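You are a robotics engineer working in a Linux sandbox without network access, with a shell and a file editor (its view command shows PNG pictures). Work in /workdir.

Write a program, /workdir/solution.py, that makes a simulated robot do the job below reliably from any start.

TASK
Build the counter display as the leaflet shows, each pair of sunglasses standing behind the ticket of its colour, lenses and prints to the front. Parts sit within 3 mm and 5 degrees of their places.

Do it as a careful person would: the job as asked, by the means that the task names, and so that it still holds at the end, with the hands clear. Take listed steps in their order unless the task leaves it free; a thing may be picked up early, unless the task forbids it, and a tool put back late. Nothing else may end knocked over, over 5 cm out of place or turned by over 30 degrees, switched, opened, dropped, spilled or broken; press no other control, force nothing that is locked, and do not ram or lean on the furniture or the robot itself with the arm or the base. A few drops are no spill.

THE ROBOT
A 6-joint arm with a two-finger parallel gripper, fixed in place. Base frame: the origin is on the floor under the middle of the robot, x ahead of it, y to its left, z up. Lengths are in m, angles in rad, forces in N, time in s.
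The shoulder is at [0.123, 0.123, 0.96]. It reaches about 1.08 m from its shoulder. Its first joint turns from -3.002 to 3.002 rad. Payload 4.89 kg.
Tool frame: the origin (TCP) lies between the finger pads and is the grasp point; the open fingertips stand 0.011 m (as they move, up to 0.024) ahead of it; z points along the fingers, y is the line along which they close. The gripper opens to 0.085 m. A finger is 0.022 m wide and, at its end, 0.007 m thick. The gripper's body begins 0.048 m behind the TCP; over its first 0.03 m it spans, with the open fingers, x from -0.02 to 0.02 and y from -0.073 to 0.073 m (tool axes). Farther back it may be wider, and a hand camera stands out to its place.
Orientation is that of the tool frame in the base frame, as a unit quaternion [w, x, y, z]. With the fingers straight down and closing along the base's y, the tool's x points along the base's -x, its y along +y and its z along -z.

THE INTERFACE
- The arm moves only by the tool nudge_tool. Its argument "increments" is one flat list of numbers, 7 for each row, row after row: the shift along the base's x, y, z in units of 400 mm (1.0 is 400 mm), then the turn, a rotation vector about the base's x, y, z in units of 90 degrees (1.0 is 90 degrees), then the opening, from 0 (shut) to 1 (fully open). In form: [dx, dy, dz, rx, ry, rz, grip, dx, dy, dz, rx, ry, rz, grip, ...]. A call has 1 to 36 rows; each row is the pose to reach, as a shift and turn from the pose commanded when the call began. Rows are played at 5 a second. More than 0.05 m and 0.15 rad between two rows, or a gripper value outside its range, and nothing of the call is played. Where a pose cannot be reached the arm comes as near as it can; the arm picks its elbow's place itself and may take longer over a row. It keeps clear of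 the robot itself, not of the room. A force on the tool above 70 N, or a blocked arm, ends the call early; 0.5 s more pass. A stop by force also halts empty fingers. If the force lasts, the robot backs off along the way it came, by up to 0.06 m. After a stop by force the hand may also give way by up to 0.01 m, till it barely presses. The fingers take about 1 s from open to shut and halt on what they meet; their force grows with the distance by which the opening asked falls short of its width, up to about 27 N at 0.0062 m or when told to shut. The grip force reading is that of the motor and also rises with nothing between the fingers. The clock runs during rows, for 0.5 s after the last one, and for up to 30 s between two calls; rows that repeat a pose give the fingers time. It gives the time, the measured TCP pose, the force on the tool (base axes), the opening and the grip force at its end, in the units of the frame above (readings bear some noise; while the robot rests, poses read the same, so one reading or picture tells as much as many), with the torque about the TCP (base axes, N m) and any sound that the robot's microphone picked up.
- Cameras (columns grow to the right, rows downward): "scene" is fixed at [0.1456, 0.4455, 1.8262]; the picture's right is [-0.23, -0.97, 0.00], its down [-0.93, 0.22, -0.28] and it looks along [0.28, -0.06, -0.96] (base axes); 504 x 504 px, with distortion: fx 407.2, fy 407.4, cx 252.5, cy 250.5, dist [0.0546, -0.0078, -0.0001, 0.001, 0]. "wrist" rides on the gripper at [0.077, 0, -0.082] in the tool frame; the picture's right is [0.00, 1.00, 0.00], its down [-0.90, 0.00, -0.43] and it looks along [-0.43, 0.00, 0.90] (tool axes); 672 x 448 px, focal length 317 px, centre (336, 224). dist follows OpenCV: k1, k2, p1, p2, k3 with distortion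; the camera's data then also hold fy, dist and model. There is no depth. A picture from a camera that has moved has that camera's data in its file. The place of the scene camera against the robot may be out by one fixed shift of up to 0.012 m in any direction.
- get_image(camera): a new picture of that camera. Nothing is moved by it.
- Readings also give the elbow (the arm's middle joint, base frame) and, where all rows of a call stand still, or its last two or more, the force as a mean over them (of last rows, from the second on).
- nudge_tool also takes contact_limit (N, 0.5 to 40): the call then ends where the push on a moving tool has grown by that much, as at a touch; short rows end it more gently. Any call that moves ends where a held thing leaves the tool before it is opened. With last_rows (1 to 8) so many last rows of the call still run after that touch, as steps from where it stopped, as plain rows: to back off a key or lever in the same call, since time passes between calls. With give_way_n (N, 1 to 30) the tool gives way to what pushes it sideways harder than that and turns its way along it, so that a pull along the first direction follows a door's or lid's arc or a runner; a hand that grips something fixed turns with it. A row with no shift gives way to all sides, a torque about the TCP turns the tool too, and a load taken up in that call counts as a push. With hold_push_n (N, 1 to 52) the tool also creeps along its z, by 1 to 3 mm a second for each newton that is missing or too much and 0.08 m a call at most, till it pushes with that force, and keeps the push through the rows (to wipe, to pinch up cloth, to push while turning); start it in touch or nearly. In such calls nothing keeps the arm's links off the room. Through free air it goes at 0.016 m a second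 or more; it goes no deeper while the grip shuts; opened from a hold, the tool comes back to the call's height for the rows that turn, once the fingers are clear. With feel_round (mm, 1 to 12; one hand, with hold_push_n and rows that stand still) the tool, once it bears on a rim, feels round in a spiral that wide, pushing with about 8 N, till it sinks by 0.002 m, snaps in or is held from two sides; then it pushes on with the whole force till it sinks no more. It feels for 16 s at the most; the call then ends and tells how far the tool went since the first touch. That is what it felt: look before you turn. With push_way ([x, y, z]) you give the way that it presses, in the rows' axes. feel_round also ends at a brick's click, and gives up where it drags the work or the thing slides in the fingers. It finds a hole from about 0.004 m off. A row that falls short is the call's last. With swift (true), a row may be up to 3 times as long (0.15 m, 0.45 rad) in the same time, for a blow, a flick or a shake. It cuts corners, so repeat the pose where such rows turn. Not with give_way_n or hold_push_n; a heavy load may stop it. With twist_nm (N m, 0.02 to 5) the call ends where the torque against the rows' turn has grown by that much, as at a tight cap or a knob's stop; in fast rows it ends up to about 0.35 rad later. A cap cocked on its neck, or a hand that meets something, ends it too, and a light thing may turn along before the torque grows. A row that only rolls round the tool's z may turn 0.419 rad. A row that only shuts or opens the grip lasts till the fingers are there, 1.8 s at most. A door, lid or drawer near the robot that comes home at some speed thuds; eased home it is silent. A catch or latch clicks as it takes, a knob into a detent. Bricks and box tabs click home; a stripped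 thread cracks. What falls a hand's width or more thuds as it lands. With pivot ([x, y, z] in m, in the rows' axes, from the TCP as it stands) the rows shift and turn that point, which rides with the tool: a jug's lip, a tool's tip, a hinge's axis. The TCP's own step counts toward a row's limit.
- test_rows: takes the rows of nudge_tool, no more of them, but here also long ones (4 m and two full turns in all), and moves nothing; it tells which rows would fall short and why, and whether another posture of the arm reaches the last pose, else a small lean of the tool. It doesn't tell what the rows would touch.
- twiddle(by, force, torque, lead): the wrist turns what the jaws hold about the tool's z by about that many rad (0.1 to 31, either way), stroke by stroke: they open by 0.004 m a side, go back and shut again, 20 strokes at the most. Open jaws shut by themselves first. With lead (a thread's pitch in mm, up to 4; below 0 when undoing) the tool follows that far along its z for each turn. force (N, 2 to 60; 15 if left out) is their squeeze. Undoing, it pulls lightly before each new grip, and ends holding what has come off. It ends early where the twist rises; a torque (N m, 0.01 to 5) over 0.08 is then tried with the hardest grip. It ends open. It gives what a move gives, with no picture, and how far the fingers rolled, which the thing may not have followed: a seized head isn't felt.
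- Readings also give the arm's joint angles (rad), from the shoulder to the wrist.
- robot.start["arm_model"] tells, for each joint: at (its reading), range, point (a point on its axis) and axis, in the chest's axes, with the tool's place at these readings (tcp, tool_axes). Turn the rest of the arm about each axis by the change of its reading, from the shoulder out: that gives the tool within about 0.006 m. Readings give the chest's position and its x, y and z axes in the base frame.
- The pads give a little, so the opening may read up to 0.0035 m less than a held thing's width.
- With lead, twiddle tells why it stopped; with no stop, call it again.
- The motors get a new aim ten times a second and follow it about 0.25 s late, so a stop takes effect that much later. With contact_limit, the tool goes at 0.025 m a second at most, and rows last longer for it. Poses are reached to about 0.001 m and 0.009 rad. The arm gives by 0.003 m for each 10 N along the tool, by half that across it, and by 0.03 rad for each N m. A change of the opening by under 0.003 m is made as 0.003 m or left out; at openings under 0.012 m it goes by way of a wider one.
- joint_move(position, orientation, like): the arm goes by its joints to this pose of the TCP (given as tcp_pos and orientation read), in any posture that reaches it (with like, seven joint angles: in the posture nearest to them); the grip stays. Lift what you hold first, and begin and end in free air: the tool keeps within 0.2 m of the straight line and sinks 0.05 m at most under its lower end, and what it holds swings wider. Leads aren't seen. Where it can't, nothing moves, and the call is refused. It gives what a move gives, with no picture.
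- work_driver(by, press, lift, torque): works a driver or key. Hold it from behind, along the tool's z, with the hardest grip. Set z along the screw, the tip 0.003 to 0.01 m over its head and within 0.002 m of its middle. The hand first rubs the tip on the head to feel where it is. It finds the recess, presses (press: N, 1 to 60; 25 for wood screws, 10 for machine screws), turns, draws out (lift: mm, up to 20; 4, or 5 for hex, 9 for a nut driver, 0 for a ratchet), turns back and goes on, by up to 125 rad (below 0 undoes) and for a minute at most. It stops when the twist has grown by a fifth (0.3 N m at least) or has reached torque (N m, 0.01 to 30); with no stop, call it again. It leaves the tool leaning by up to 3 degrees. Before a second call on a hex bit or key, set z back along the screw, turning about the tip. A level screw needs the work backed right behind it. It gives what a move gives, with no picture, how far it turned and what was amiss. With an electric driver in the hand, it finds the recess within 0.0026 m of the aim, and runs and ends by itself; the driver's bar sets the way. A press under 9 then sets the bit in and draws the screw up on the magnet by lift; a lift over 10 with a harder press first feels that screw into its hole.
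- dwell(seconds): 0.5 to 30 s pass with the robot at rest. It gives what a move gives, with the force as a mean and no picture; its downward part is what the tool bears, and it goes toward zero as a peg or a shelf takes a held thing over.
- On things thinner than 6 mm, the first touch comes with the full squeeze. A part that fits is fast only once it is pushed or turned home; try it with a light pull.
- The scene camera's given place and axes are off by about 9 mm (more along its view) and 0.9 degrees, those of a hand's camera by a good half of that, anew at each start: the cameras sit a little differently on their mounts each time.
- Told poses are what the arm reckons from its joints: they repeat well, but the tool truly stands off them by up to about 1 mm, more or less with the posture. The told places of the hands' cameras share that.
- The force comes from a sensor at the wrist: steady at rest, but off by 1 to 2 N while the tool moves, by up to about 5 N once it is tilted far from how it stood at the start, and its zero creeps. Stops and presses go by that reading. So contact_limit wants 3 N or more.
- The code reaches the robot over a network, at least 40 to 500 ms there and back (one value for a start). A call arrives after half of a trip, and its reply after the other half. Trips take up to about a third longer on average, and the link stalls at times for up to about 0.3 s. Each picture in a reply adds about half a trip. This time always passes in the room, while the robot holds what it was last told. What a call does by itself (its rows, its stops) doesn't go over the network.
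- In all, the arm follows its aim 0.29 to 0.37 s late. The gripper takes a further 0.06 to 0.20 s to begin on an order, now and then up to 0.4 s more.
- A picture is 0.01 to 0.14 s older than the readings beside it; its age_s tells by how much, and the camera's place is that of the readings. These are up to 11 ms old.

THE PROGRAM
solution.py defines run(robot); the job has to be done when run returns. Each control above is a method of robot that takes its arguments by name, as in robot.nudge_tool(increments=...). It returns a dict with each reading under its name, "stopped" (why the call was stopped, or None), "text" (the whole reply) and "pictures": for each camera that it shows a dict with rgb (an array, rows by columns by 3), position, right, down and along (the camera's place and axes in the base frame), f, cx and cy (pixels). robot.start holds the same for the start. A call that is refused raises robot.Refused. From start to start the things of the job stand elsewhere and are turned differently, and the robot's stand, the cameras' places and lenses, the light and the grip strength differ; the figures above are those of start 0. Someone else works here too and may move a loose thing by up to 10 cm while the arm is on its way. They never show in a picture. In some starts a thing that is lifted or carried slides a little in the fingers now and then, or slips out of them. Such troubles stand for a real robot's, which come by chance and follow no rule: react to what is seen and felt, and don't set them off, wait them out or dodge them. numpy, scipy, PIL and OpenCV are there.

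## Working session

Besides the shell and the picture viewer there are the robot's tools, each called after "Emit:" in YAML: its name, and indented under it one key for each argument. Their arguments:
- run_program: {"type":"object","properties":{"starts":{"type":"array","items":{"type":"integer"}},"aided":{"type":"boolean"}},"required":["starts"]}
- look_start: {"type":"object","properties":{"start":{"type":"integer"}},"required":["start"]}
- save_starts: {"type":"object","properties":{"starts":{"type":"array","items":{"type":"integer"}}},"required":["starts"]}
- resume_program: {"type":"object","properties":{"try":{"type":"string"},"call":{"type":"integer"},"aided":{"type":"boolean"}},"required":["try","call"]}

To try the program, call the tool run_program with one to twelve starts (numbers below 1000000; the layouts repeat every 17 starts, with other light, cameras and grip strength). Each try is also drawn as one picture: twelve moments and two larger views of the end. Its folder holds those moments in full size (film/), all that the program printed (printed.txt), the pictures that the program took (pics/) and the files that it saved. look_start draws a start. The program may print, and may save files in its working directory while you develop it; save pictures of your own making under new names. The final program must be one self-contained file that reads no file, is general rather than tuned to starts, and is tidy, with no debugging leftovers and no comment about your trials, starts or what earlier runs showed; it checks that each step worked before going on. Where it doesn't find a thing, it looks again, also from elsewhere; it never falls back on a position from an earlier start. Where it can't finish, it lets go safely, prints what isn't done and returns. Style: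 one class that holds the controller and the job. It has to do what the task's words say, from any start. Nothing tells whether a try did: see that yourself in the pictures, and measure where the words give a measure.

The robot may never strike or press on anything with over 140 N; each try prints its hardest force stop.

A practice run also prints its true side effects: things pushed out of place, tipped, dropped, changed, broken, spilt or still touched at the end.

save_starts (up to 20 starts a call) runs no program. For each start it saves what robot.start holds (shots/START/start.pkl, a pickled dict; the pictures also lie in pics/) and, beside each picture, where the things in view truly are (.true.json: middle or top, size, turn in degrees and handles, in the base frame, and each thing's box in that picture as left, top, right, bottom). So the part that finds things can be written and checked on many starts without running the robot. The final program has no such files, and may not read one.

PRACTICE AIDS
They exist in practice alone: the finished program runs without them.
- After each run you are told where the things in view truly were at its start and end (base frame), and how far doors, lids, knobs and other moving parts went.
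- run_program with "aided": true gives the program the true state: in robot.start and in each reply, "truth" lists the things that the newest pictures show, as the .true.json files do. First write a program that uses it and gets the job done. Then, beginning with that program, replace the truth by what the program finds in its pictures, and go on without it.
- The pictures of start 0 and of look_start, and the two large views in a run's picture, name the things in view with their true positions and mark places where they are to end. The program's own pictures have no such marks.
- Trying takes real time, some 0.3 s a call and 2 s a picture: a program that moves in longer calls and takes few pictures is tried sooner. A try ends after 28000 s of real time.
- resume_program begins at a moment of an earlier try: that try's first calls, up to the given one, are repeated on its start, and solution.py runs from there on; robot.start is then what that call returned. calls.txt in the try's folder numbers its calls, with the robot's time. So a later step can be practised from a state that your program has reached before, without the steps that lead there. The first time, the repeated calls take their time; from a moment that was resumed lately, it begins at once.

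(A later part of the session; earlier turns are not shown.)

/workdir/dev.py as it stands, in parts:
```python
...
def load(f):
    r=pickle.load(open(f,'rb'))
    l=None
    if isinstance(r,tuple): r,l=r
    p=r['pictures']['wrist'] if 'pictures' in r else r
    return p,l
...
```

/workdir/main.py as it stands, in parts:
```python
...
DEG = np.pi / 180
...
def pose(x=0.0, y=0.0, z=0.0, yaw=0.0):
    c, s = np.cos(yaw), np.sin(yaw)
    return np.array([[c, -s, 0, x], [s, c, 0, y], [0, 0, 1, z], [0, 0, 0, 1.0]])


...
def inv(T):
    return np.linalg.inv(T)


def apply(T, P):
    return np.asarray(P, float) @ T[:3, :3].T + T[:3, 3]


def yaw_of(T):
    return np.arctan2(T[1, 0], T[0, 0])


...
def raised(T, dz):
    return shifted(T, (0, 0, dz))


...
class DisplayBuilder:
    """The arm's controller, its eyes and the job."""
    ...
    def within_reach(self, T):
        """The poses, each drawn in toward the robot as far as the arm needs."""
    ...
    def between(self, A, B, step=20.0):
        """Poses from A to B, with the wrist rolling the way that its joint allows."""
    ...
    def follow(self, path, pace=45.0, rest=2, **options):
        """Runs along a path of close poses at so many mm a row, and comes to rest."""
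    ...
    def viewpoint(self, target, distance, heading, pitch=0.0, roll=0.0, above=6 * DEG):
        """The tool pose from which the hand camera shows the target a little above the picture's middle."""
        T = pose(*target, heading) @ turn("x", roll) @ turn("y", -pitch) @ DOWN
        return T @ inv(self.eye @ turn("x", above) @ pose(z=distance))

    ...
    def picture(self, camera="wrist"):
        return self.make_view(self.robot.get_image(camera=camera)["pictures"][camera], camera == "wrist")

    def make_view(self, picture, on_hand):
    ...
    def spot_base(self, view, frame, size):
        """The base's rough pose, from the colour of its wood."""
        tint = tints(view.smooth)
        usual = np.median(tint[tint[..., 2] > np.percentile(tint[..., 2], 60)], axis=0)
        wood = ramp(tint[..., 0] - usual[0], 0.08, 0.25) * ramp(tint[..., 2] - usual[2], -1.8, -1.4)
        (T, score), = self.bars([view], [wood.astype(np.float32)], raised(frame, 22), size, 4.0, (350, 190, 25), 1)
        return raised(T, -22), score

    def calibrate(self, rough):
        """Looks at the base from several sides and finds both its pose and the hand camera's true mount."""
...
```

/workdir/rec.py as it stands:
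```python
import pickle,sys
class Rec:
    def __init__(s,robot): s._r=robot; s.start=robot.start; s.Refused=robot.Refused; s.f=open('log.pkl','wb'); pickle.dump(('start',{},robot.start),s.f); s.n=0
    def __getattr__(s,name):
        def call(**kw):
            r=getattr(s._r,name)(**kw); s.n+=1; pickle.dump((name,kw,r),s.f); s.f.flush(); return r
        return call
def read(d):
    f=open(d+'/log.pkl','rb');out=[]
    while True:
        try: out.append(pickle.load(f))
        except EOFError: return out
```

View /workdir/v/a.png

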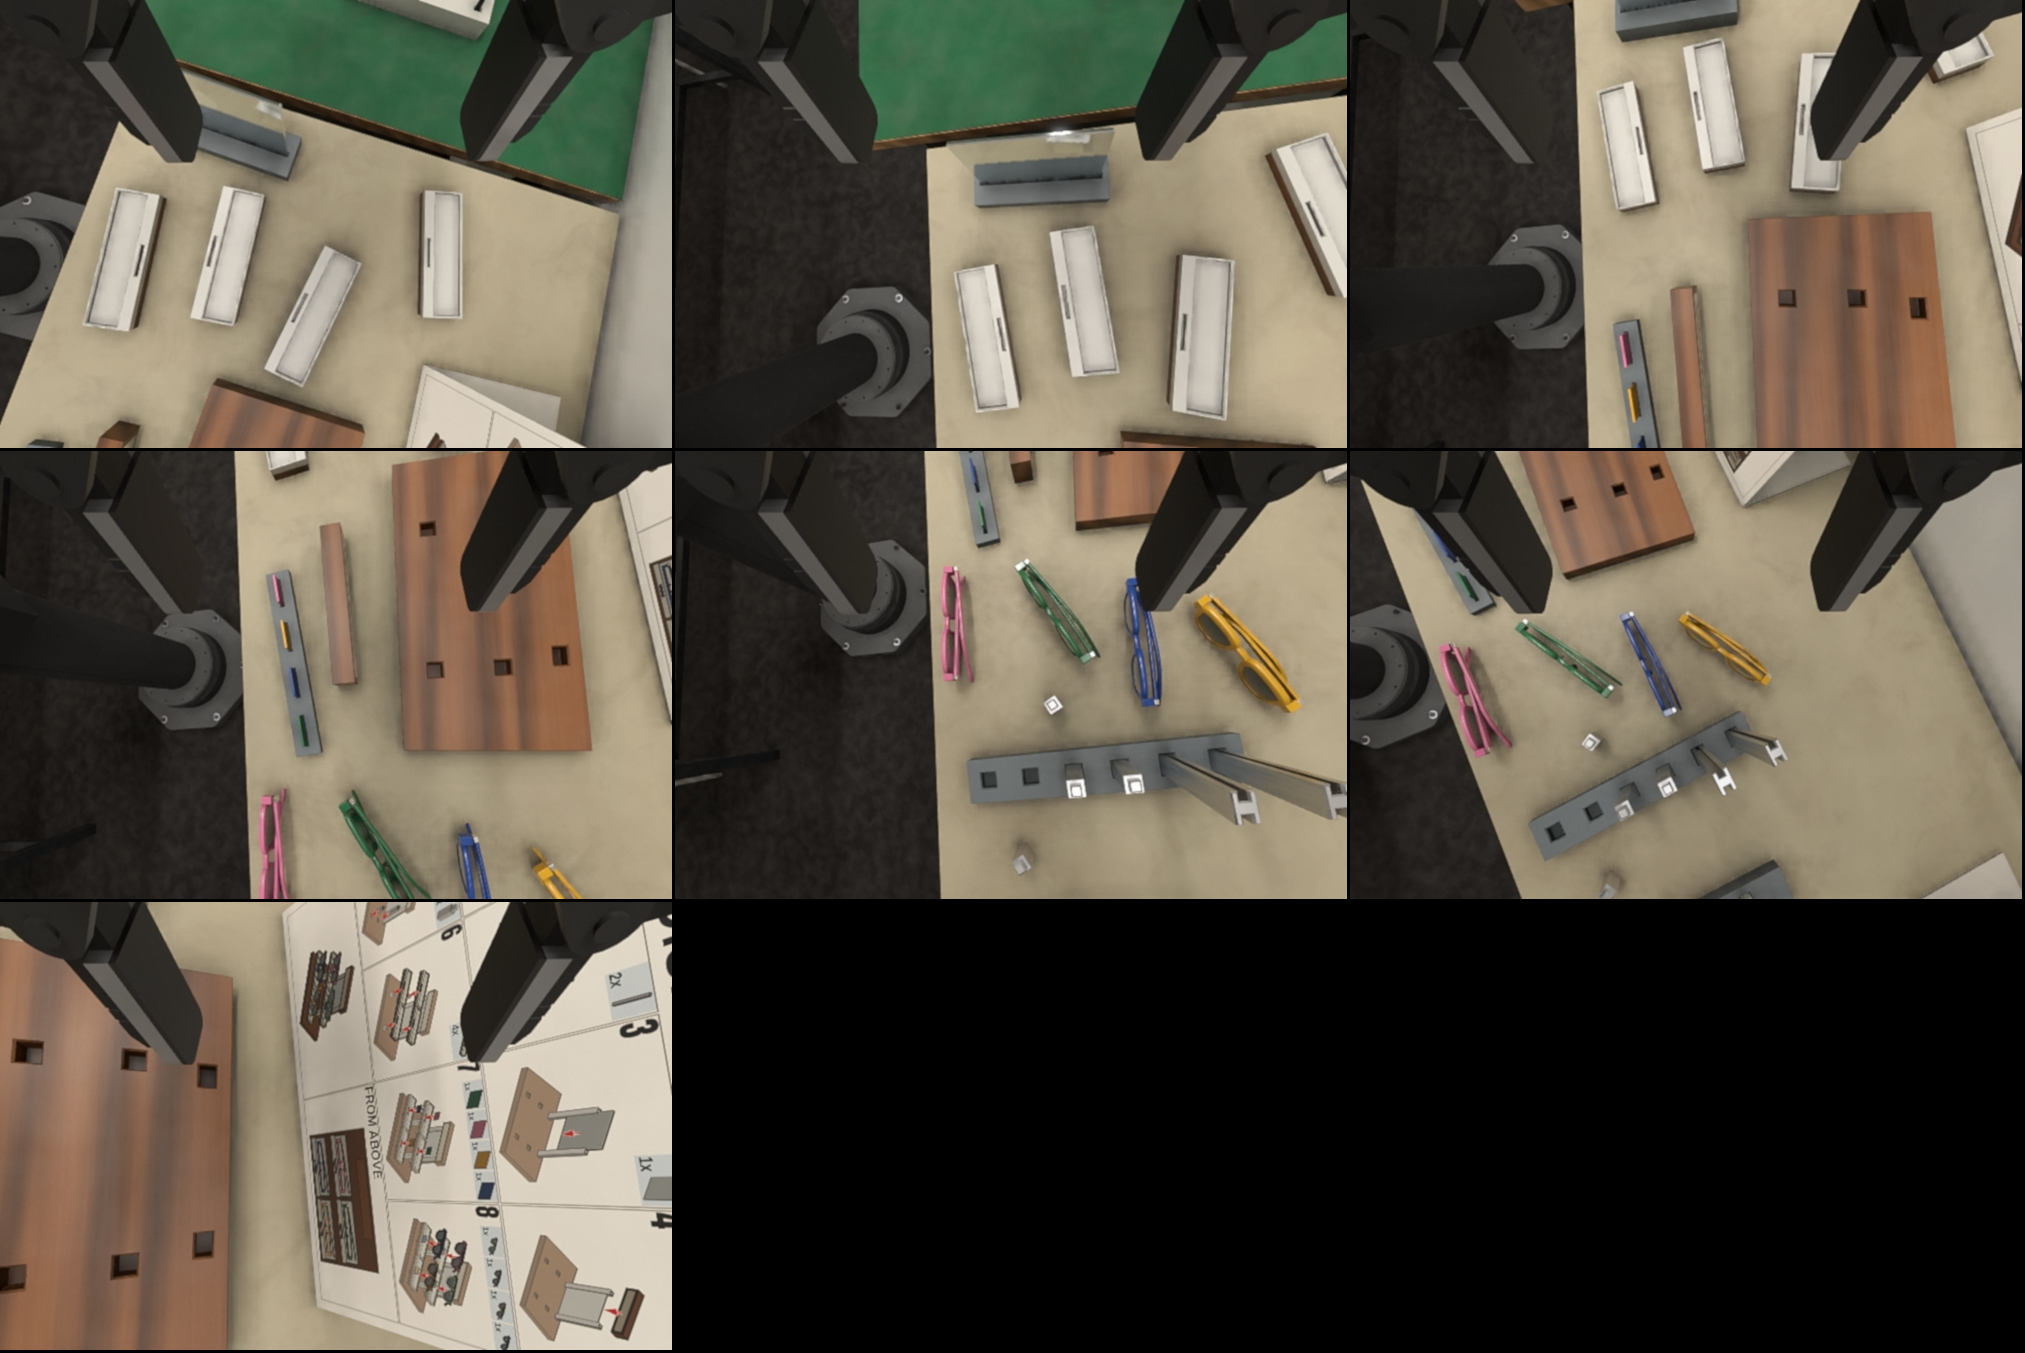

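View /workdir/start0/pics/000_scene.png

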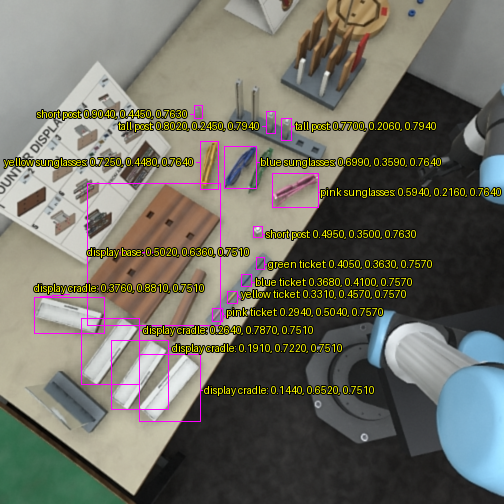

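```bash
cd /workdir; cat > truth.py <<'E'
import json,glob,numpy as np
from main import *
def truth(s):
    out=[]
    for f in sorted(glob.glob('shots/%d/pics/*.true.json'%(s%17))):
        for t in json.load(open(f))['things']:
            c=np.array(t['centre'])*1000
            if any(n==t['name'] and np.linalg.norm(T[:2,3]-c[:2])<3 for n,T in out): continue
            out.append((t['name'],pose(c[0],c[1],t['foot_top_z'][0]*1000,t['yaw']*DEG)))
    return out
E
python3 -c "
from truth import *
import collections
np.set_printoptions(suppress=True,precision=0,linewidth=200)
D=collections.defaultdict(list)
for s in range(17):
    L=truth(s);B=[T for n,T in L if n=='display base'][0]
    out=B[:2,3]-(60,0); h=yaw_of(B)+np.sign(B[:2,1]@out)*np.pi/2
    F=pose(*B[:3,3],h-np.pi/2)
    print(s,'r',round(np.linalg.norm(out)),'bearing',round(np.arctan2(out[1],out[0])/DEG),'heading',round(h/DEG),'robot in F',apply(inv(F),(60,0,0))[:2],len(L))
    for n,T in L: D[n].append(np.r_[(inv(F)@T)[:2,3],np.hypot(T[0,3]-60,T[1,3])])
for n,v in D.items(): v=np.array(v);print(n,len(v),v.min(0),v.max(0))
print(np.array(D['short post']).T)
"; sed -n 60,100p dev.py
```

```text
0 r 775 bearing 55 heading 45 robot in F [ 137. -762.] 16
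1 r 809 bearing 42 heading 42 robot in F [   1. -809.] 16
2 r 825 bearing 52 heading 50 robot in F [  22. -825.] 16
3 r 779 bearing 49 heading 44 robot in F [  72. -775.] 16
4 r 813 bearing 42 heading 43 robot in F [ -20. -812.] 16
5 r 738 bearing 3 heading 0 robot in F [  38. -737.] 16
6 r 724 bearing 46 heading 45 robot in F [  15. -723.] 16
7 r 725 bearing 46 heading 46 robot in F [  -2. -725.] 16
8 r 754 bearing 54 heading 51 robot in F [  40. -753.] 16
9 r 766 bearing 50 heading 42 robot in F [ 107. -758.] 16
10 r 769 bearing 51 heading 51 robot in F [   1. -769.] 16
11 r 811 bearing 54 heading 50 robot in F [  62. -808.] 16
12 r 715 bearing 58 heading 43 robot in F [ 187. -690.] 16
13 r 708 bearing 54 heading 42 robot in F [ 146. -693.] 16
14 r 709 bearing 48 heading 44 robot in F [  54. -707.] 16
15 r 725 bearing 57 heading 44 robot in F [ 169. -705.] 16
16 r 747 bearing 44 heading 47 robot in F [ -42. -746.] 16
display base 17 [ -0.  -0. 708.] [  0.   0. 825.]
short post 34 [ 119. -232.  528.] [ 567.  186. 1008.]
display cradle 68 [-410. -247.  572.] [-223.  237. 1018.]
blue ticket 17 [ -86. -261.  456.] [  94. -208.  595.]
blue sunglasses 17 [267. -81. 632.] [335. -20. 849.]
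yellow ticket 17 [-146. -265.  471.] [  35. -206.  586.]
yellow sunglasses 17 [260.   5. 729.] [347. 143. 947.]
tall post 34 [ 390. -213.  643.] [503.  26. 912.]
pink ticket 17 [-205. -268.  492.] [ -24. -200.  596.]
pink sunglasses 17 [ 193. -284.  457.] [ 362. -196.  637.]
green ticket 17 [ -26. -262.  449.] [ 153. -202.  615.]
[[ 419.  197.  567.  396.  485.  501.  119.  374.  190.  211.  286.  244.  218.  371.  384.  344.  367.  135.  465.  525.  490.  432.  535.  353.  533.  161.  550.  367.  171.  474.  540.  184.
   152.  366.]
 [ 149. -207. -166. -128. -116. -209. -145.  186. -182.  118. -118.   44.  -97. -198. -192. -225. -232. -159.  106.  122. -168.    2. -158.  125.  -51. -141. -143. -213. -171.   11.   -4. -132.
  -204.  136.]
 [ 954.  558.  856.  787.  846.  780.  632. 1008.  664.  958.  667.  808.  659.  634.  658.  608.  615.  601.  936.  974.  774.  883.  804.  978.  726.  549.  682.  528.  549.  832.  793.  573.
   575.  972.]]
        v=int(round((yr[1]-y)*s)); im[v,::6]=(0,255,255); cv2.putText(im,str(y),(0,v+4),0,0.4,(0,0,255))
    return im
import core
def V(n,d='runs/004_start1'): return core.make_view(load(f'{d}/{n}.pkl')[0])
def orth(v,eye,T,plane,c,xr,yr,s=5,grid=10):
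    xs=np.arange(xr[0],xr[1],1/s);ys=np.arange(yr[1],yr[0],-1/s)
    X,Y=np.meshgrid(xs,ys);Z=np.full_like(X,c)
    P=np.stack({'z':(X,Y,Z),'y':(X,Z,Y),'x':(Z,X,Y)}[plane],-1)
    uv=core.pixels(v,core.apply(core.inv(v.tool@eye)@T,P)).astype(np.float32)
    im=cv2.remap(np.ascontiguousarray(v.rgb[...,::-1]),uv[...,0],uv[...,1],cv2.INTER_CUBIC)
    im=np.clip(im*220/max(np.percentile(im,99),1),0,255).astype(np.uint8)
    for x in range(int(np.ceil(xr[0]/grid))*grid,int(xr[1]),grid):
        u=int(round((x-xr[0])*s)); im[::6,u]=(0,0,255); cv2.putText(im,str(x),(u-8,12),0,0.4,(255,0,0))
    for y in range(int(np.floor(yr[1]/grid))*grid,int(yr[0]),-grid):
        v_=int(round((yr[1]-y)*s)); im[v_,::6]=(0,0,255); cv2.putText(im,str(y),(0,v_+4),0,0.4,(255,0,0))
    return im
def stack(rows,out):
    R=[]
    for r in rows:
        h=max(i.shape[0] for i in r); R.append(np.hstack([np.pad(i,((0,h-i.shape[0]),(0,3),(0,0))) for i in r]))
    w=max(r.shape[1] for r in R); cv2.imwrite(out,np.vstack([np.pad(r,((0,3),(0,w-r.shape[1]),(0,0))) for r in R]))
def tri(obs,eye):
    A=np.zeros((3,3));b=np.zeros(3)
    for v,(x,y) in obs:   # pixel in the picture turned by 180 degrees
        cam=v.tool@eye;d=cam[:3,:3]@np.r_[(np.array([671-x,447-y])-v.c)/v.f,1];d/=np.linalg.norm(d);M=np.eye(3)-np.outer(d,d);A+=M;b+=M@cam[:3,3]
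    return np.linalg.solve(A,b)
```

```bash
cd /workdir; cat > solution.py <<'E'
import sys; sys.path.insert(0,'/workdir')
from main import *
from rec import Rec
import pickle
def run(robot):
    robot=Rec(robot)
    c=DisplayBuilder(robot)
    rough,score=c.spot_base(c.make_view(robot.start['pictures']['scene'],False),pose(600,300,c.table),(1200,1800))
    c.follow([raised(c.tool,max(0,1030-c.tool[2,3]))])
    B=c.calibrate(rough)
    F=pose(*B[:3,3],c.heading-np.pi/2)
    for u,v,z,sw,pi_,d in ((30,195,45,0,35,240),(-400,80,20,20,5,400),(-420,-150,20,20,5,380),(-130,-190,20,0,10,380),(130,-190,20,0,10,380),(330,-150,20,0,0,380),(520,-130,20,-20,0,400),(420,70,20,-20,5,420)):
        T=c.viewpoint(apply(F,(u,v,z)),d,c.heading+sw*DEG,pi_*DEG)
        c.follow(c.within_reach(c.between(c.tool,T))); c.picture()
    pickle.dump((c.eye,B,c.heading),open('cal.pkl','wb'))
E
python3 -c "
from truth import *
for s in range(17):
    L=truth(s);B=[T for n,T in L if n=='display base'][0]
    out=B[:2,3]-(60,0); h=yaw_of(B)+np.sign(B[:2,1]@out)*np.pi/2
    F=pose(*B[:3,3],h-np.pi/2)
    print(s,[(n[:8],round(yaw_of(inv(F)@T)/DEG)) for n,T in L if 'tick' in n or 'sung' in n])
"
```

```text
0 [('blue tic', -7), ('blue sun', -2), ('yellow t', -7), ('yellow s', 21), ('pink tic', -7), ('pink sun', 151), ('green ti', -7)]
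1 [('blue tic', 10), ('blue sun', 4), ('yellow t', 10), ('yellow s', 33), ('pink tic', 10), ('pink sun', 1), ('green ti', 10)]
2 [('blue tic', 2), ('blue sun', -8), ('yellow t', 2), ('yellow s', -11), ('pink tic', 2), ('pink sun', -35), ('green ti', 2)]
3 [('blue tic', 2), ('blue sun', -4), ('yellow t', 2), ('yellow s', -2), ('pink tic', 2), ('pink sun', 38), ('green ti', 2)]
4 [('blue tic', 9), ('blue sun', 2), ('yellow t', 9), ('yellow s', 0), ('pink tic', 9), ('pink sun', 5), ('green ti', 9)]
5 [('blue tic', 6), ('blue sun', 0), ('yellow t', 6), ('yellow s', -33), ('pink tic', 6), ('pink sun', 0), ('green ti', 6)]
6 [('blue tic', -5), ('blue sun', -8), ('yellow t', -5), ('yellow s', -6), ('pink tic', -5), ('pink sun', 143), ('green ti', -5)]
7 [('blue tic', 5), ('blue sun', -174), ('yellow t', 5), ('yellow s', -27), ('pink tic', 5), ('pink sun', 11), ('green ti', 5)]
8 [('blue tic', -8), ('blue sun', -9), ('yellow t', -8), ('yellow s', -1), ('pink tic', -8), ('pink sun', -161), ('green ti', -8)]
9 [('blue tic', 3), ('blue sun', -10), ('yellow t', 3), ('yellow s', -25), ('pink tic', 3), ('pink sun', -153), ('green ti', 3)]
10 [('blue tic', -7), ('blue sun', 3), ('yellow t', -7), ('yellow s', -29), ('pink tic', -7), ('pink sun', 163), ('green ti', -7)]
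11 [('blue tic', -7), ('blue sun', -8), ('yellow t', -7), ('yellow s', 160), ('pink tic', -7), ('pink sun', 167), ('green ti', -7)]
12 [('blue tic', 4), ('blue sun', 25), ('yellow t', 4), ('yellow s', 24), ('pink tic', 4), ('pink sun', 140), ('green ti', 4)]
13 [('blue tic', 6), ('blue sun', 5), ('yellow t', 6), ('yellow s', -37), ('pink tic', 6), ('pink sun', 35), ('green ti', 6)]
14 [('blue tic', 8), ('blue sun', 20), ('yellow t', 8), ('yellow s', -27), ('pink tic', 8), ('pink sun', -17), ('green ti', 8)]
15 [('blue tic', -2), ('blue sun', 5), ('yellow t', -2), ('yellow s', -7), ('pink tic', -2), ('pink sun', 9), ('green ti', -2)]
16 [('blue tic', 1), ('blue sun', 11), ('yellow t', 1), ('yellow s', -8), ('pink tic', 1), ('pink sun', -9), ('green ti', 1)]
```

Emit:
run_program:
  starts: [17,18,19,20,21,22,23,24,25]
  aided: true

```text
start 17: the program ran to its end; ended at 45 s after 31 calls; force stops 0; side effects: none; picture: runs/006_start17/film.png
truly, at the start (base frame, m): display base middle [0.502, 0.635, 0.751], turned -46.0 degrees; short post middle [0.904, 0.444, 0.763], turned 64.0 degrees; display cradle middle [0.144, 0.652, 0.751], turned 128.0 degrees; blue ticket middle [0.368, 0.41, 0.757], turned -52.0 degrees; blue sunglasses middle [0.699, 0.359, 0.764], turned -47.0 degrees; short post middle [0.495, 0.35, 0.763], turned 111.0 degrees; display cradle middle [0.191, 0.722, 0.751], turned -44.0 degrees; yellow ticket middle [0.331, 0.457, 0.757], turned -52.0 degrees; yellow sunglasses middle [0.725, 0.447, 0.764], turned -24.0 degrees; tall post middle [0.77, 0.206, 0.794], turned -39.0 degrees; display cradle middle [0.264, 0.787, 0.751], turned -45.0 degrees; pink ticket middle [0.294, 0.504, 0.757], turned -52.0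 degrees; pink sunglasses middle [0.595, 0.216, 0.764], turned 106.0 degrees; tall post middle [0.802, 0.244, 0.794], turned -39.0 degrees; display cradle middle [0.377, 0.88, 0.751], turned 63.0 degrees; green ticket middle [0.405, 0.363, 0.757], turned -52.0 degrees
truly, at the end (base frame, m): display base middle [0.502, 0.635, 0.751], turned -46.0 degrees; short post middle [0.904, 0.444, 0.763], turned 64.0 degrees; display cradle middle [0.144, 0.652, 0.751], turned 128.0 degrees; blue ticket middle [0.368, 0.41, 0.757], turned -52.0 degrees; blue sunglasses middle [0.699, 0.359, 0.764], turned -47.0 degrees; short post middle [0.495, 0.35, 0.763], turned 111.0 degrees; display cradle middle [0.191, 0.722, 0.751], turned -44.0 degrees; yellow ticket middle [0.331, 0.457, 0.757], turned -52.0 degrees; yellow sunglasses middle [0.725, 0.447, 0.764], turned -24.0 degrees; tall post middle [0.77, 0.206, 0.794], turned -39.0 degrees; display cradle middle [0.264, 0.787, 0.751], turned -45.0 degrees; pink ticket middle [0.294, 0.504, 0.757], turned -52.0 degrees; pink sunglasses middle [0.595, 0.216, 0.764], turned 106.0 degrees; tall post middle [0.802, 0.244, 0.794], turned -39.0 degrees; display cradle middle [0.377, 0.88, 0.751], turned 63.0 degrees; green ticket middle [0.405, 0.363, 0.757], turned -52.0 degrees
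calib 0.82 498 [np.float64(0.61), np.float64(0.42)]
calib 0.9 456 [np.float64(0.6)]
calib 0.95 436 [np.float64(0.67)]
calib 0.97 386 [np.float64(0.71)]
calib 0.93 433 [np.float64(0.68)]
calib 0.83 481 [np.float64(0.63)]
calib 0.85 267 [np.float64(0.68)]
calibrated 0.8744379107575233 [ 0.9406139  -0.03284126 -8.13972184] [502.0140115  636.19374175 739.63202596] -45.58899387055381

start 18: the program ran to its end; ended at 66 s after 33 calls; force stops 0; side effects: none; picture: runs/006_start18/film.png
truly, at the start (base frame, m): display base middle [0.661, 0.541, 0.751], turned -48.0 degrees; short post middle [0.916, 0.009, 0.763], turned -103.0 degrees; display cradle middle [0.294, 0.584, 0.751], turned 142.0 degrees; blue ticket middle [0.557, 0.323, 0.757], turned -38.0 degrees; blue sunglasses middle [0.861, 0.281, 0.764], turned -44.0 degrees; short post middle [0.83, 0.162, 0.763], turned -104.0 degrees; display cradle middle [0.349, 0.692, 0.751], turned -41.0 degrees; yellow ticket middle [0.51, 0.36, 0.757], turned -38.0 degrees; yellow sunglasses middle [0.944, 0.339, 0.764], turned -15.0 degrees; tall post middle [0.897, 0.12, 0.794], turned -42.0 degrees; display cradle middle [0.462, 0.748, 0.751], turned -55.0 degrees; pink ticket middle [0.463, 0.397, 0.757], turned -38.0 degrees; pink sunglasses middle [0.677, 0.16, 0.764], turned -47.0 degrees; tall post middle [0.93, 0.157, 0.794], turned -42.0 degrees; display cradle middle [0.478, 0.928, 0.751], turned -32.0 degrees; green ticket middle [0.604, 0.286, 0.757], turned -38.0 degrees
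truly, at the end (base frame, m): display base middle [0.661, 0.541, 0.751], turned -48.0 degrees; short post middle [0.916, 0.009, 0.763], turned -103.0 degrees; display cradle middle [0.294, 0.584, 0.751], turned 142.0 degrees; blue ticket middle [0.557, 0.323, 0.757], turned -38.0 degrees; blue sunglasses middle [0.861, 0.281, 0.764], turned -44.0 degrees; short post middle [0.83, 0.162, 0.763], turned -104.0 degrees; display cradle middle [0.349, 0.692, 0.751], turned -41.0 degrees; yellow ticket middle [0.51, 0.36, 0.757], turned -38.0 degrees; yellow sunglasses middle [0.944, 0.339, 0.764], turned -15.0 degrees; tall post middle [0.897, 0.12, 0.794], turned -42.0 degrees; display cradle middle [0.462, 0.748, 0.751], turned -55.0 degrees; pink ticket middle [0.463, 0.397, 0.757], turned -38.0 degrees; pink sunglasses middle [0.677, 0.16, 0.764], turned -47.0 degrees; tall post middle [0.93, 0.157, 0.794], turned -42.0 degrees; display cradle middle [0.478, 0.928, 0.751], turned -32.0 degrees; green ticket middle [0.604, 0.286, 0.757], turned -38.0 degrees
calib 0.79 433 [np.float64(0.39), np.float64(0.6)]
calib 0.89 425 [np.float64(0.62)]
calib 0.92 436 [np.float64(0.65)]
calib 0.95 386 [np.float64(0.7)]
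calib 0.91 428 [np.float64(0.68)]
calib 0.85 475 [np.float64(0.61)]
calib 0.8 268 [np.float64(0.68)]
calibrated 0.8763131141985767 [-3.90140009 -5.49942915  1.5941534 ] [660.36859739 541.6058041  740.08085117] -48.046457859772474

start 19: the program ran to its end; ended at 72 s after 33 calls; force stops 0; side effects: none; picture: runs/006_start19/film.png
truly, at the start (base frame, m): display base middle [0.573, 0.646, 0.751], turned -40.0 degrees; short post middle [0.87, 0.245, 0.763], turned -169.0 degrees; display cradle middle [0.149, 0.735, 0.751], turned -44.0 degrees; blue ticket middle [0.396, 0.455, 0.757], turned -38.0 degrees; blue sunglasses middle [0.737, 0.419, 0.764], turned -48.0 degrees; short post middle [0.823, 0.164, 0.763], turned -64.0 degrees; display cradle middle [0.26, 0.738, 0.751], turned -38.0 degrees; yellow ticket middle [0.348, 0.491, 0.757], turned -38.0 degrees; yellow sunglasses middle [0.824, 0.503, 0.764], turned -51.0 degrees; tall post middle [0.768, 0.272, 0.794], turned -44.0 degrees; display cradle middle [0.33, 0.826, 0.751], turned -63.0 degrees; pink ticket middle [0.301, 0.528, 0.757], turned -38.0 degrees; pink sunglasses middle [0.577, 0.272, 0.764], turned -75.0 degrees; tall post middle [0.803, 0.308, 0.794], turned -44.0 degrees; display cradle middle [0.428, 0.945, 0.751], turned 35.0 degrees; green ticket middle [0.443, 0.418, 0.757], turned -38.0 degrees
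truly, at the end (base frame, m): display base middle [0.573, 0.646, 0.751], turned -40.0 degrees; short post middle [0.87, 0.245, 0.763], turned -169.0 degrees; display cradle middle [0.149, 0.735, 0.751], turned -44.0 degrees; blue ticket middle [0.396, 0.455, 0.757], turned -38.0 degrees; blue sunglasses middle [0.737, 0.419, 0.764], turned -48.0 degrees; short post middle [0.823, 0.164, 0.763], turned -64.0 degrees; display cradle middle [0.26, 0.738, 0.751], turned -38.0 degrees; yellow ticket middle [0.348, 0.491, 0.757], turned -38.0 degrees; yellow sunglasses middle [0.824, 0.503, 0.764], turned -51.0 degrees; tall post middle [0.768, 0.272, 0.794], turned -44.0 degrees; display cradle middle [0.33, 0.826, 0.751], turned -63.0 degrees; pink ticket middle [0.301, 0.528, 0.757], turned -38.0 degrees; pink sunglasses middle [0.577, 0.272, 0.764], turned -75.0 degrees; tall post middle [0.803, 0.308, 0.794], turned -44.0 degrees; display cradle middle [0.428, 0.945, 0.751], turned 35.0 degrees; green ticket middle [0.443, 0.418, 0.757], turned -38.0 degrees
calib 0.81 450 [np.float64(0.4), np.float64(0.59)]
calib 0.82 401 [np.float64(0.59)]
calib 0.88 439 [np.float64(0.64)]
calib 0.9 381 [np.float64(0.68)]
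calib 0.9 426 [np.float64(0.65)]
calib 0.87 476 [np.float64(0.6)]
calib 0.78 271 [np.float64(0.68)]
calibrated 0.839946200403497 [-0.14306735 -1.49275728  2.15058625] [573.69414694 645.34867874 739.72657472] -39.7493942649768

start 20: the program ran to its end; ended at 59 s after 33 calls; force stops 0; side effects: none; picture: runs/006_start20/film.png
truly, at the start (base frame, m): display base middle [0.568, 0.59, 0.751], turned -46.0 degrees; short post middle [0.546, 0.404, 0.763], turned -129.0 degrees; display cradle middle [0.217, 0.665, 0.751], turned -38.0 degrees; blue ticket middle [0.41, 0.414, 0.757], turned -44.0 degrees; blue sunglasses middle [0.768, 0.342, 0.764], turned -50.0 degrees; short post middle [0.962, 0.451, 0.763], turned 154.0 degrees; display cradle middle [0.282, 0.722, 0.751], turned -50.0 degrees; yellow ticket middle [0.367, 0.455, 0.757], turned -44.0 degrees; yellow sunglasses middle [0.816, 0.423, 0.764], turned -48.0 degrees; tall post middle [0.784, 0.19, 0.794], turned -44.0 degrees; display cradle middle [0.341, 0.785, 0.751], turned -43.0 degrees; pink ticket middle [0.323, 0.497, 0.757], turned -44.0 degrees; pink sunglasses middle [0.627, 0.241, 0.764], turned -8.0 degrees; tall post middle [0.819, 0.226, 0.794], turned -44.0 degrees; display cradle middle [0.455, 0.868, 0.751], turned -147.0 degrees; green ticket middle [0.454, 0.373, 0.757], turned -44.0 degrees
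truly, at the end (base frame, m): display base middle [0.568, 0.59, 0.751], turned -46.0 degrees; short post middle [0.546, 0.404, 0.763], turned -129.0 degrees; display cradle middle [0.217, 0.665, 0.751], turned -38.0 degrees; blue ticket middle [0.41, 0.414, 0.757], turned -44.0 degrees; blue sunglasses middle [0.768, 0.342, 0.764], turned -50.0 degrees; short post middle [0.962, 0.451, 0.763], turned 154.0 degrees; display cradle middle [0.282, 0.722, 0.751], turned -50.0 degrees; yellow ticket middle [0.367, 0.455, 0.757], turned -44.0 degrees; yellow sunglasses middle [0.816, 0.423, 0.764], turned -48.0 degrees; tall post middle [0.784, 0.19, 0.794], turned -44.0 degrees; display cradle middle [0.341, 0.785, 0.751], turned -43.0 degrees; pink ticket middle [0.323, 0.497, 0.757], turned -44.0 degrees; pink sunglasses middle [0.627, 0.241, 0.764], turned -8.0 degrees; tall post middle [0.819, 0.226, 0.794], turned -44.0 degrees; display cradle middle [0.455, 0.868, 0.751], turned -147.0 degrees; green ticket middle [0.454, 0.373, 0.757], turned -44.0 degrees
calib 0.76 504 [np.float64(0.41), np.float64(0.57)]
calib 0.82 448 [np.float64(0.57)]
calib 0.91 441 [np.float64(0.63)]
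calib 0.95 388 [np.float64(0.68)]
calib 0.9 429 [np.float64(0.67)]
calib 0.8 474 [np.float64(0.61)]
calib 0.81 271 [np.float64(0.63)]
calibrated 0.8440054495912807 [-4.17986163 -4.00101222 -7.92305165] [568.85710696 590.17987896 740.19013007] -45.564084779799806

start 21: the program ran to its end; ended at 57 s after 33 calls; force stops 0; side effects: none; picture: runs/006_start21/film.png
truly, at the start (base frame, m): display base middle [0.668, 0.539, 0.751], turned -47.0 degrees; short post middle [0.665, 0.276, 0.763], turned -137.0 degrees; display cradle middle [0.26, 0.683, 0.751], turned 141.0 degrees; blue ticket middle [0.508, 0.39, 0.757], turned -38.0 degrees; blue sunglasses middle [0.835, 0.301, 0.764], turned -45.0 degrees; short post middle [0.898, 0.465, 0.763], turned -3.0 degrees; display cradle middle [0.358, 0.555, 0.751], turned 60.0 degrees; yellow ticket middle [0.461, 0.428, 0.757], turned -38.0 degrees; yellow sunglasses middle [0.868, 0.343, 0.764], turned -47.0 degrees; tall post middle [0.926, 0.152, 0.794], turned -30.0 degrees; display cradle middle [0.392, 0.712, 0.751], turned -44.0 degrees; pink ticket middle [0.414, 0.465, 0.757], turned -38.0 degrees; pink sunglasses middle [0.633, 0.232, 0.764], turned -42.0 degrees; tall post middle [0.951, 0.195, 0.794], turned -30.0 degrees; display cradle middle [0.472, 0.815, 0.751], turned 30.0 degrees; green ticket middle [0.555, 0.353, 0.757], turned -38.0 degrees
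truly, at the end (base frame, m): display base middle [0.668, 0.539, 0.751], turned -47.0 degrees; short post middle [0.665, 0.276, 0.763], turned -137.0 degrees; display cradle middle [0.26, 0.683, 0.751], turned 141.0 degrees; blue sunglasses middle [0.835, 0.301, 0.764], turned -45.0 degrees; short post middle [0.898, 0.465, 0.763], turned -3.0 degrees; display cradle middle [0.358, 0.555, 0.751], turned 60.0 degrees; yellow sunglasses middle [0.868, 0.343, 0.764], turned -47.0 degrees; tall post middle [0.926, 0.152, 0.794], turned -30.0 degrees; display cradle middle [0.392, 0.712, 0.751], turned -44.0 degrees; pink sunglasses middle [0.633, 0.232, 0.764], turned -42.0 degrees; tall post middle [0.951, 0.195, 0.794], turned -30.0 degrees; display cradle middle [0.472, 0.815, 0.751], turned 30.0 degrees; green ticket middle [0.555, 0.353, 0.757], turned -38.0 degrees; green sunglasses middle [0.775, 0.227, 0.764], turned -79.0 degrees; grooved upright middle [0.977, 0.239, 0.829], turned -30.0 degrees; grooved upright middle [1.002, 0.282, 0.829], turned -30.0 degrees
calib 0.82 437 [np.float64(0.61), np.float64(0.41)]
calib 0.86 422 [np.float64(0.63)]
calib 0.95 437 [np.float64(0.69)]
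calib 0.95 385 [np.float64(0.72)]
calib 0.94 428 [np.float64(0.7)]
calib 0.85 474 [np.float64(0.64)]
calib 0.84 264 [np.float64(0.66)]
calibrated 0.8841186736474694 [2.60009861 0.77541864 4.53240936] [668.79966497 538.80891425 740.12099942] -47.34317951321233

start 22: the program ran to its end; ended at 67 s after 33 calls; force stops 0; side effects: none; picture: runs/006_start22/film.png
truly, at the start (base frame, m): display base middle [0.797, 0.038, 0.751], turned -90.0 degrees; short post middle [0.679, -0.248, 0.763], turned -113.0 degrees; display cradle middle [0.572, 0.382, 0.751], turned 93.0 degrees; blue ticket middle [0.558, 0.064, 0.757], turned -84.0 degrees; blue sunglasses middle [0.746, -0.235, 0.764], turned -90.0 degrees; short post middle [0.841, -0.206, 0.763], turned 98.0 degrees; display cradle middle [0.674, 0.336, 0.751], turned -90.0 degrees; yellow ticket middle [0.551, 0.124, 0.757], turned -84.0 degrees; yellow sunglasses middle [0.926, -0.234, 0.764], turned -123.0 degrees; tall post middle [0.706, -0.405, 0.794], turned -83.0 degrees; display cradle middle [0.766, 0.375, 0.751], turned -83.0 degrees; pink ticket middle [0.545, 0.183, 0.757], turned -84.0 degrees; pink sunglasses middle [0.579, -0.161, 0.764], turned -90.0 degrees; tall post middle [0.756, -0.399, 0.794], turned -83.0 degrees; display cradle middle [0.926, 0.374, 0.751], turned -167.0 degrees; green ticket middle [0.564, 0.004, 0.757], turned -84.0 degrees
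truly, at the end (base frame, m): display base middle [0.797, 0.038, 0.751], turned -90.0 degrees; short post middle [0.679, -0.248, 0.763], turned -113.0 degrees; display cradle middle [0.572, 0.382, 0.751], turned 93.0 degrees; blue ticket middle [0.558, 0.064, 0.757], turned -84.0 degrees; blue sunglasses middle [0.746, -0.235, 0.764], turned -90.0 degrees; short post middle [0.841, -0.206, 0.763], turned 98.0 degrees; display cradle middle [0.674, 0.336, 0.751], turned -90.0 degrees; yellow ticket middle [0.551, 0.124, 0.757], turned -84.0 degrees; yellow sunglasses middle [0.926, -0.234, 0.764], turned -123.0 degrees; tall post middle [0.706, -0.405, 0.794], turned -83.0 degrees; display cradle middle [0.766, 0.375, 0.751], turned -83.0 degrees; pink ticket middle [0.545, 0.183, 0.757], turned -84.0 degrees; pink sunglasses middle [0.579, -0.161, 0.764], turned -90.0 degrees; tall post middle [0.756, -0.399, 0.794], turned -83.0 degrees; display cradle middle [0.926, 0.374, 0.751], turned -167.0 degrees; green ticket middle [0.564, 0.004, 0.757], turned -84.0 degrees
calib 0.84 504 [np.float64(0.44), np.float64(0.61)]
calib 0.83 471 [np.float64(0.61)]
calib 0.94 434 [np.float64(0.65)]
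calib 0.96 381 [np.float64(0.69)]
calib 0.94 431 [np.float64(0.65)]
calib 0.9 473 [np.float64(0.61)]
calib 0.81 261 [np.float64(0.66)]
calibrated 0.8649367930805056 [-3.1211323  -1.33464559 -1.30567508] [797.12586018  38.20064042 739.94157279] -90.5416342256243

start 23: the program ran to its end; ended at 69 s after 33 calls; force stops 0; side effects: none; picture: runs/006_start23/film.png
truly, at the start (base frame, m): display base middle [0.561, 0.522, 0.751], turned -45.0 degrees; short post middle [0.647, 0.299, 0.763], turned -81.0 degrees; display cradle middle [0.217, 0.601, 0.751], turned 127.0 degrees; blue ticket middle [0.462, 0.322, 0.757], turned -50.0 degrees; blue sunglasses middle [0.779, 0.276, 0.764], turned -53.0 degrees; short post middle [0.683, 0.12, 0.763], turned -121.0 degrees; display cradle middle [0.282, 0.663, 0.751], turned -44.0 degrees; yellow ticket middle [0.424, 0.368, 0.757], turned -50.0 degrees; yellow sunglasses middle [0.828, 0.355, 0.764], turned -51.0 degrees; tall post middle [0.835, 0.144, 0.794], turned -40.0 degrees; display cradle middle [0.36, 0.717, 0.751], turned -51.0 degrees; pink ticket middle [0.386, 0.414, 0.757], turned -50.0 degrees; pink sunglasses middle [0.608, 0.189, 0.764], turned 98.0 degrees; tall post middle [0.867, 0.182, 0.794], turned -40.0 degrees; display cradle middle [0.556, 0.862, 0.751], turned -162.0 degrees; green ticket middle [0.501, 0.276, 0.757], turned -50.0 degrees
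truly, at the end (base frame, m): display base middle [0.561, 0.522, 0.751], turned -45.0 degrees; short post middle [0.647, 0.299, 0.763], turned -81.0 degrees; display cradle middle [0.217, 0.601, 0.751], turned 127.0 degrees; blue ticket middle [0.462, 0.322, 0.757], turned -50.0 degrees; blue sunglasses middle [0.779, 0.276, 0.764], turned -53.0 degrees; short post middle [0.683, 0.12, 0.763], turned -121.0 degrees; display cradle middle [0.282, 0.663, 0.751], turned -44.0 degrees; yellow ticket middle [0.424, 0.368, 0.757], turned -50.0 degrees; yellow sunglasses middle [0.828, 0.355, 0.764], turned -51.0 degrees; tall post middle [0.835, 0.144, 0.794], turned -40.0 degrees; display cradle middle [0.36, 0.717, 0.751], turned -51.0 degrees; pink ticket middle [0.386, 0.414, 0.757], turned -50.0 degrees; pink sunglasses middle [0.608, 0.189, 0.764], turned 98.0 degrees; tall post middle [0.867, 0.182, 0.794], turned -40.0 degrees; display cradle middle [0.556, 0.862, 0.751], turned -162.0 degrees; green ticket middle [0.501, 0.276, 0.757], turned -50.0 degrees
calib 0.77 503 [np.float64(0.57), np.float64(0.38)]
calib 0.77 472 [np.float64(0.58)]
calib 0.86 430 [np.float64(0.63)]
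calib 0.93 393 [np.float64(0.71)]
calib 0.9 433 [np.float64(0.64)]
calib 0.78 475 [np.float64(0.58)]
calib 0.78 263 [np.float64(0.66)]
calibrated 0.7945113788487282 [-3.16461206 -1.23771513  0.79974446] [561.2363711  521.96184314 739.10969176] -44.65022537151664

start 24: the program ran to its end; ended at 66 s after 33 calls; force stops 0; side effects: none; picture: runs/006_start24/film.png
truly, at the start (base frame, m): display base middle [0.565, 0.52, 0.751], turned -44.0 degrees; short post middle [0.708, 0.115, 0.763], turned -164.0 degrees; display cradle middle [0.203, 0.599, 0.751], turned -41.0 degrees; blue ticket middle [0.444, 0.348, 0.757], turned -39.0 degrees; blue sunglasses middle [0.765, 0.285, 0.764], turned 142.0 degrees; short post middle [0.656, 0.119, 0.763], turned -134.0 degrees; display cradle middle [0.259, 0.663, 0.751], turned -45.0 degrees; yellow ticket middle [0.397, 0.386, 0.757], turned -39.0 degrees; yellow sunglasses middle [0.872, 0.356, 0.764], turned -71.0 degrees; tall post middle [0.862, 0.13, 0.794], turned -50.0 degrees; display cradle middle [0.343, 0.715, 0.751], turned -53.0 degrees; pink ticket middle [0.35, 0.423, 0.757], turned -39.0 degrees; pink sunglasses middle [0.582, 0.2, 0.764], turned -33.0 degrees; tall post middle [0.9, 0.162, 0.794], turned -50.0 degrees; display cradle middle [0.437, 0.878, 0.751], turned -118.0 degrees; green ticket middle [0.491, 0.311, 0.757], turned -39.0 degrees
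truly, at the end (base frame, m): display base middle [0.565, 0.52, 0.751], turned -44.0 degrees; short post middle [0.708, 0.115, 0.763], turned -164.0 degrees; display cradle middle [0.203, 0.599, 0.751], turned -41.0 degrees; blue ticket middle [0.444, 0.348, 0.757], turned -39.0 degrees; blue sunglasses middle [0.765, 0.285, 0.764], turned 142.0 degrees; short post middle [0.656, 0.119, 0.763], turned -134.0 degrees; display cradle middle [0.259, 0.663, 0.751], turned -45.0 degrees; yellow ticket middle [0.397, 0.386, 0.757], turned -39.0 degrees; yellow sunglasses middle [0.872, 0.356, 0.764], turned -71.0 degrees; tall post middle [0.862, 0.13, 0.794], turned -50.0 degrees; display cradle middle [0.343, 0.715, 0.751], turned -53.0 degrees; pink ticket middle [0.35, 0.423, 0.757], turned -39.0 degrees; pink sunglasses middle [0.582, 0.2, 0.764], turned -33.0 degrees; tall post middle [0.9, 0.162, 0.794], turned -50.0 degrees; display cradle middle [0.437, 0.878, 0.751], turned -118.0 degrees; green ticket middle [0.491, 0.311, 0.757], turned -39.0 degrees
calib 0.8 465 [np.float64(0.4), np.float64(0.6)]
calib 0.82 491 [np.float64(0.58)]
calib 0.9 446 [np.float64(0.64)]
calib 0.91 372 [np.float64(0.7)]
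calib 0.93 425 [np.float64(0.67)]
calib 0.82 470 [np.float64(0.59)]
calib 0.75 264 [np.float64(0.64)]
calibrated 0.8473023413640991 [ 6.90516979 -1.44915993  3.38685398] [565.726441   519.7259     739.56583033] -43.504453315635814

start 25: the program ran to its end; ended at 67 s after 33 calls; force stops 0; side effects: none; picture: runs/006_start25/film.png
truly, at the start (base frame, m): display base middle [0.503, 0.61, 0.751], turned -39.0 degrees; short post middle [0.642, 0.199, 0.763], turned -84.0 degrees; display cradle middle [0.158, 0.661, 0.751], turned -49.0 degrees; blue ticket middle [0.373, 0.398, 0.757], turned -47.0 degrees; blue sunglasses middle [0.707, 0.374, 0.764], turned -48.0 degrees; short post middle [0.508, 0.401, 0.763], turned -69.0 degrees; display cradle middle [0.211, 0.731, 0.751], turned -49.0 degrees; yellow ticket middle [0.332, 0.442, 0.757], turned -47.0 degrees; yellow sunglasses middle [0.823, 0.453, 0.764], turned -40.0 degrees; tall post middle [0.843, 0.233, 0.794], turned -40.0 degrees; display cradle middle [0.281, 0.806, 0.751], turned -44.0 degrees; pink ticket middle [0.291, 0.486, 0.757], turned -47.0 degrees; pink sunglasses middle [0.559, 0.267, 0.764], turned 160.0 degrees; tall post middle [0.876, 0.271, 0.794], turned -40.0 degrees; display cradle middle [0.392, 0.893, 0.751], turned 74.0 degrees; green ticket middle [0.413, 0.353, 0.757], turned -47.0 degrees
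truly, at the end (base frame, m): display base middle [0.503, 0.61, 0.751], turned -39.0 degrees; short post middle [0.642, 0.199, 0.763], turned -84.0 degrees; display cradle middle [0.158, 0.661, 0.751], turned -49.0 degrees; blue ticket middle [0.373, 0.398, 0.757], turned -47.0 degrees; blue sunglasses middle [0.707, 0.374, 0.764], turned -48.0 degrees; short post middle [0.508, 0.401, 0.763], turned -69.0 degrees; display cradle middle [0.211, 0.731, 0.751], turned -49.0 degrees; yellow ticket middle [0.332, 0.442, 0.757], turned -47.0 degrees; yellow sunglasses middle [0.823, 0.453, 0.764], turned -40.0 degrees; tall post middle [0.843, 0.233, 0.794], turned -40.0 degrees; display cradle middle [0.281, 0.806, 0.751], turned -44.0 degrees; pink ticket middle [0.291, 0.486, 0.757], turned -47.0 degrees; pink sunglasses middle [0.559, 0.267, 0.764], turned 160.0 degrees; tall post middle [0.876, 0.271, 0.794], turned -40.0 degrees; display cradle middle [0.392, 0.893, 0.751], turned 74.0 degrees; green ticket middle [0.413, 0.353, 0.757], turned -47.0 degrees
calib 0.86 504 [np.float64(0.45), np.float64(0.62)]
calib 0.87 460 [np.float64(0.63)]
calib 0.94 436 [np.float64(0.66)]
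calib 0.95 382 [np.float64(0.71)]
calib 0.92 429 [np.float64(0.7)]
calib 0.84 474 [np.float64(0.63)]
calib 0.85 269 [np.float64(0.69)]
calibrated 0.8792816760891253 [-0.64768139 -0.76069915  4.90476169] [503.34951305 611.3191224  739.97489218] -38.62705089489221
```

```bash
cd /workdir; sed -i '/print("calib/d' main.py; cat >> truth.py <<'E'
import rec
def truth_run(d):
    out=[]
    for name,kw,res in rec.read(d):
        tr=res.get('truth') or []
        if isinstance(tr,dict): tr=tr.get('things',[])
        for t in tr:
            c=np.array(t['centre'])*1000
            if any(n==t['name'] and np.linalg.norm(T[:2,3]-c[:2])<4 for n,T,_ in out): continue
            out.append((t['name'],pose(c[0],c[1],t['foot_top_z'][0]*1000,t['yaw']*DEG),t))
    return out
E
python3 -c "
from truth import *
for s in range(17,26):
    L=truth_run('runs/006_start%d'%s)
    print(s,len(L))
    for n,T,t in L:
        if not any(k in n for k in ('ticket','sungl','post','cradle','base')) and (s<19 or 'mirr' in n): print('  ',{k:v for k,v in t.items() if k!='box'})
"
```

```text
17 16
18 16
19 16
20 16
21 16
22 18
23 16
24 17
25 16
```

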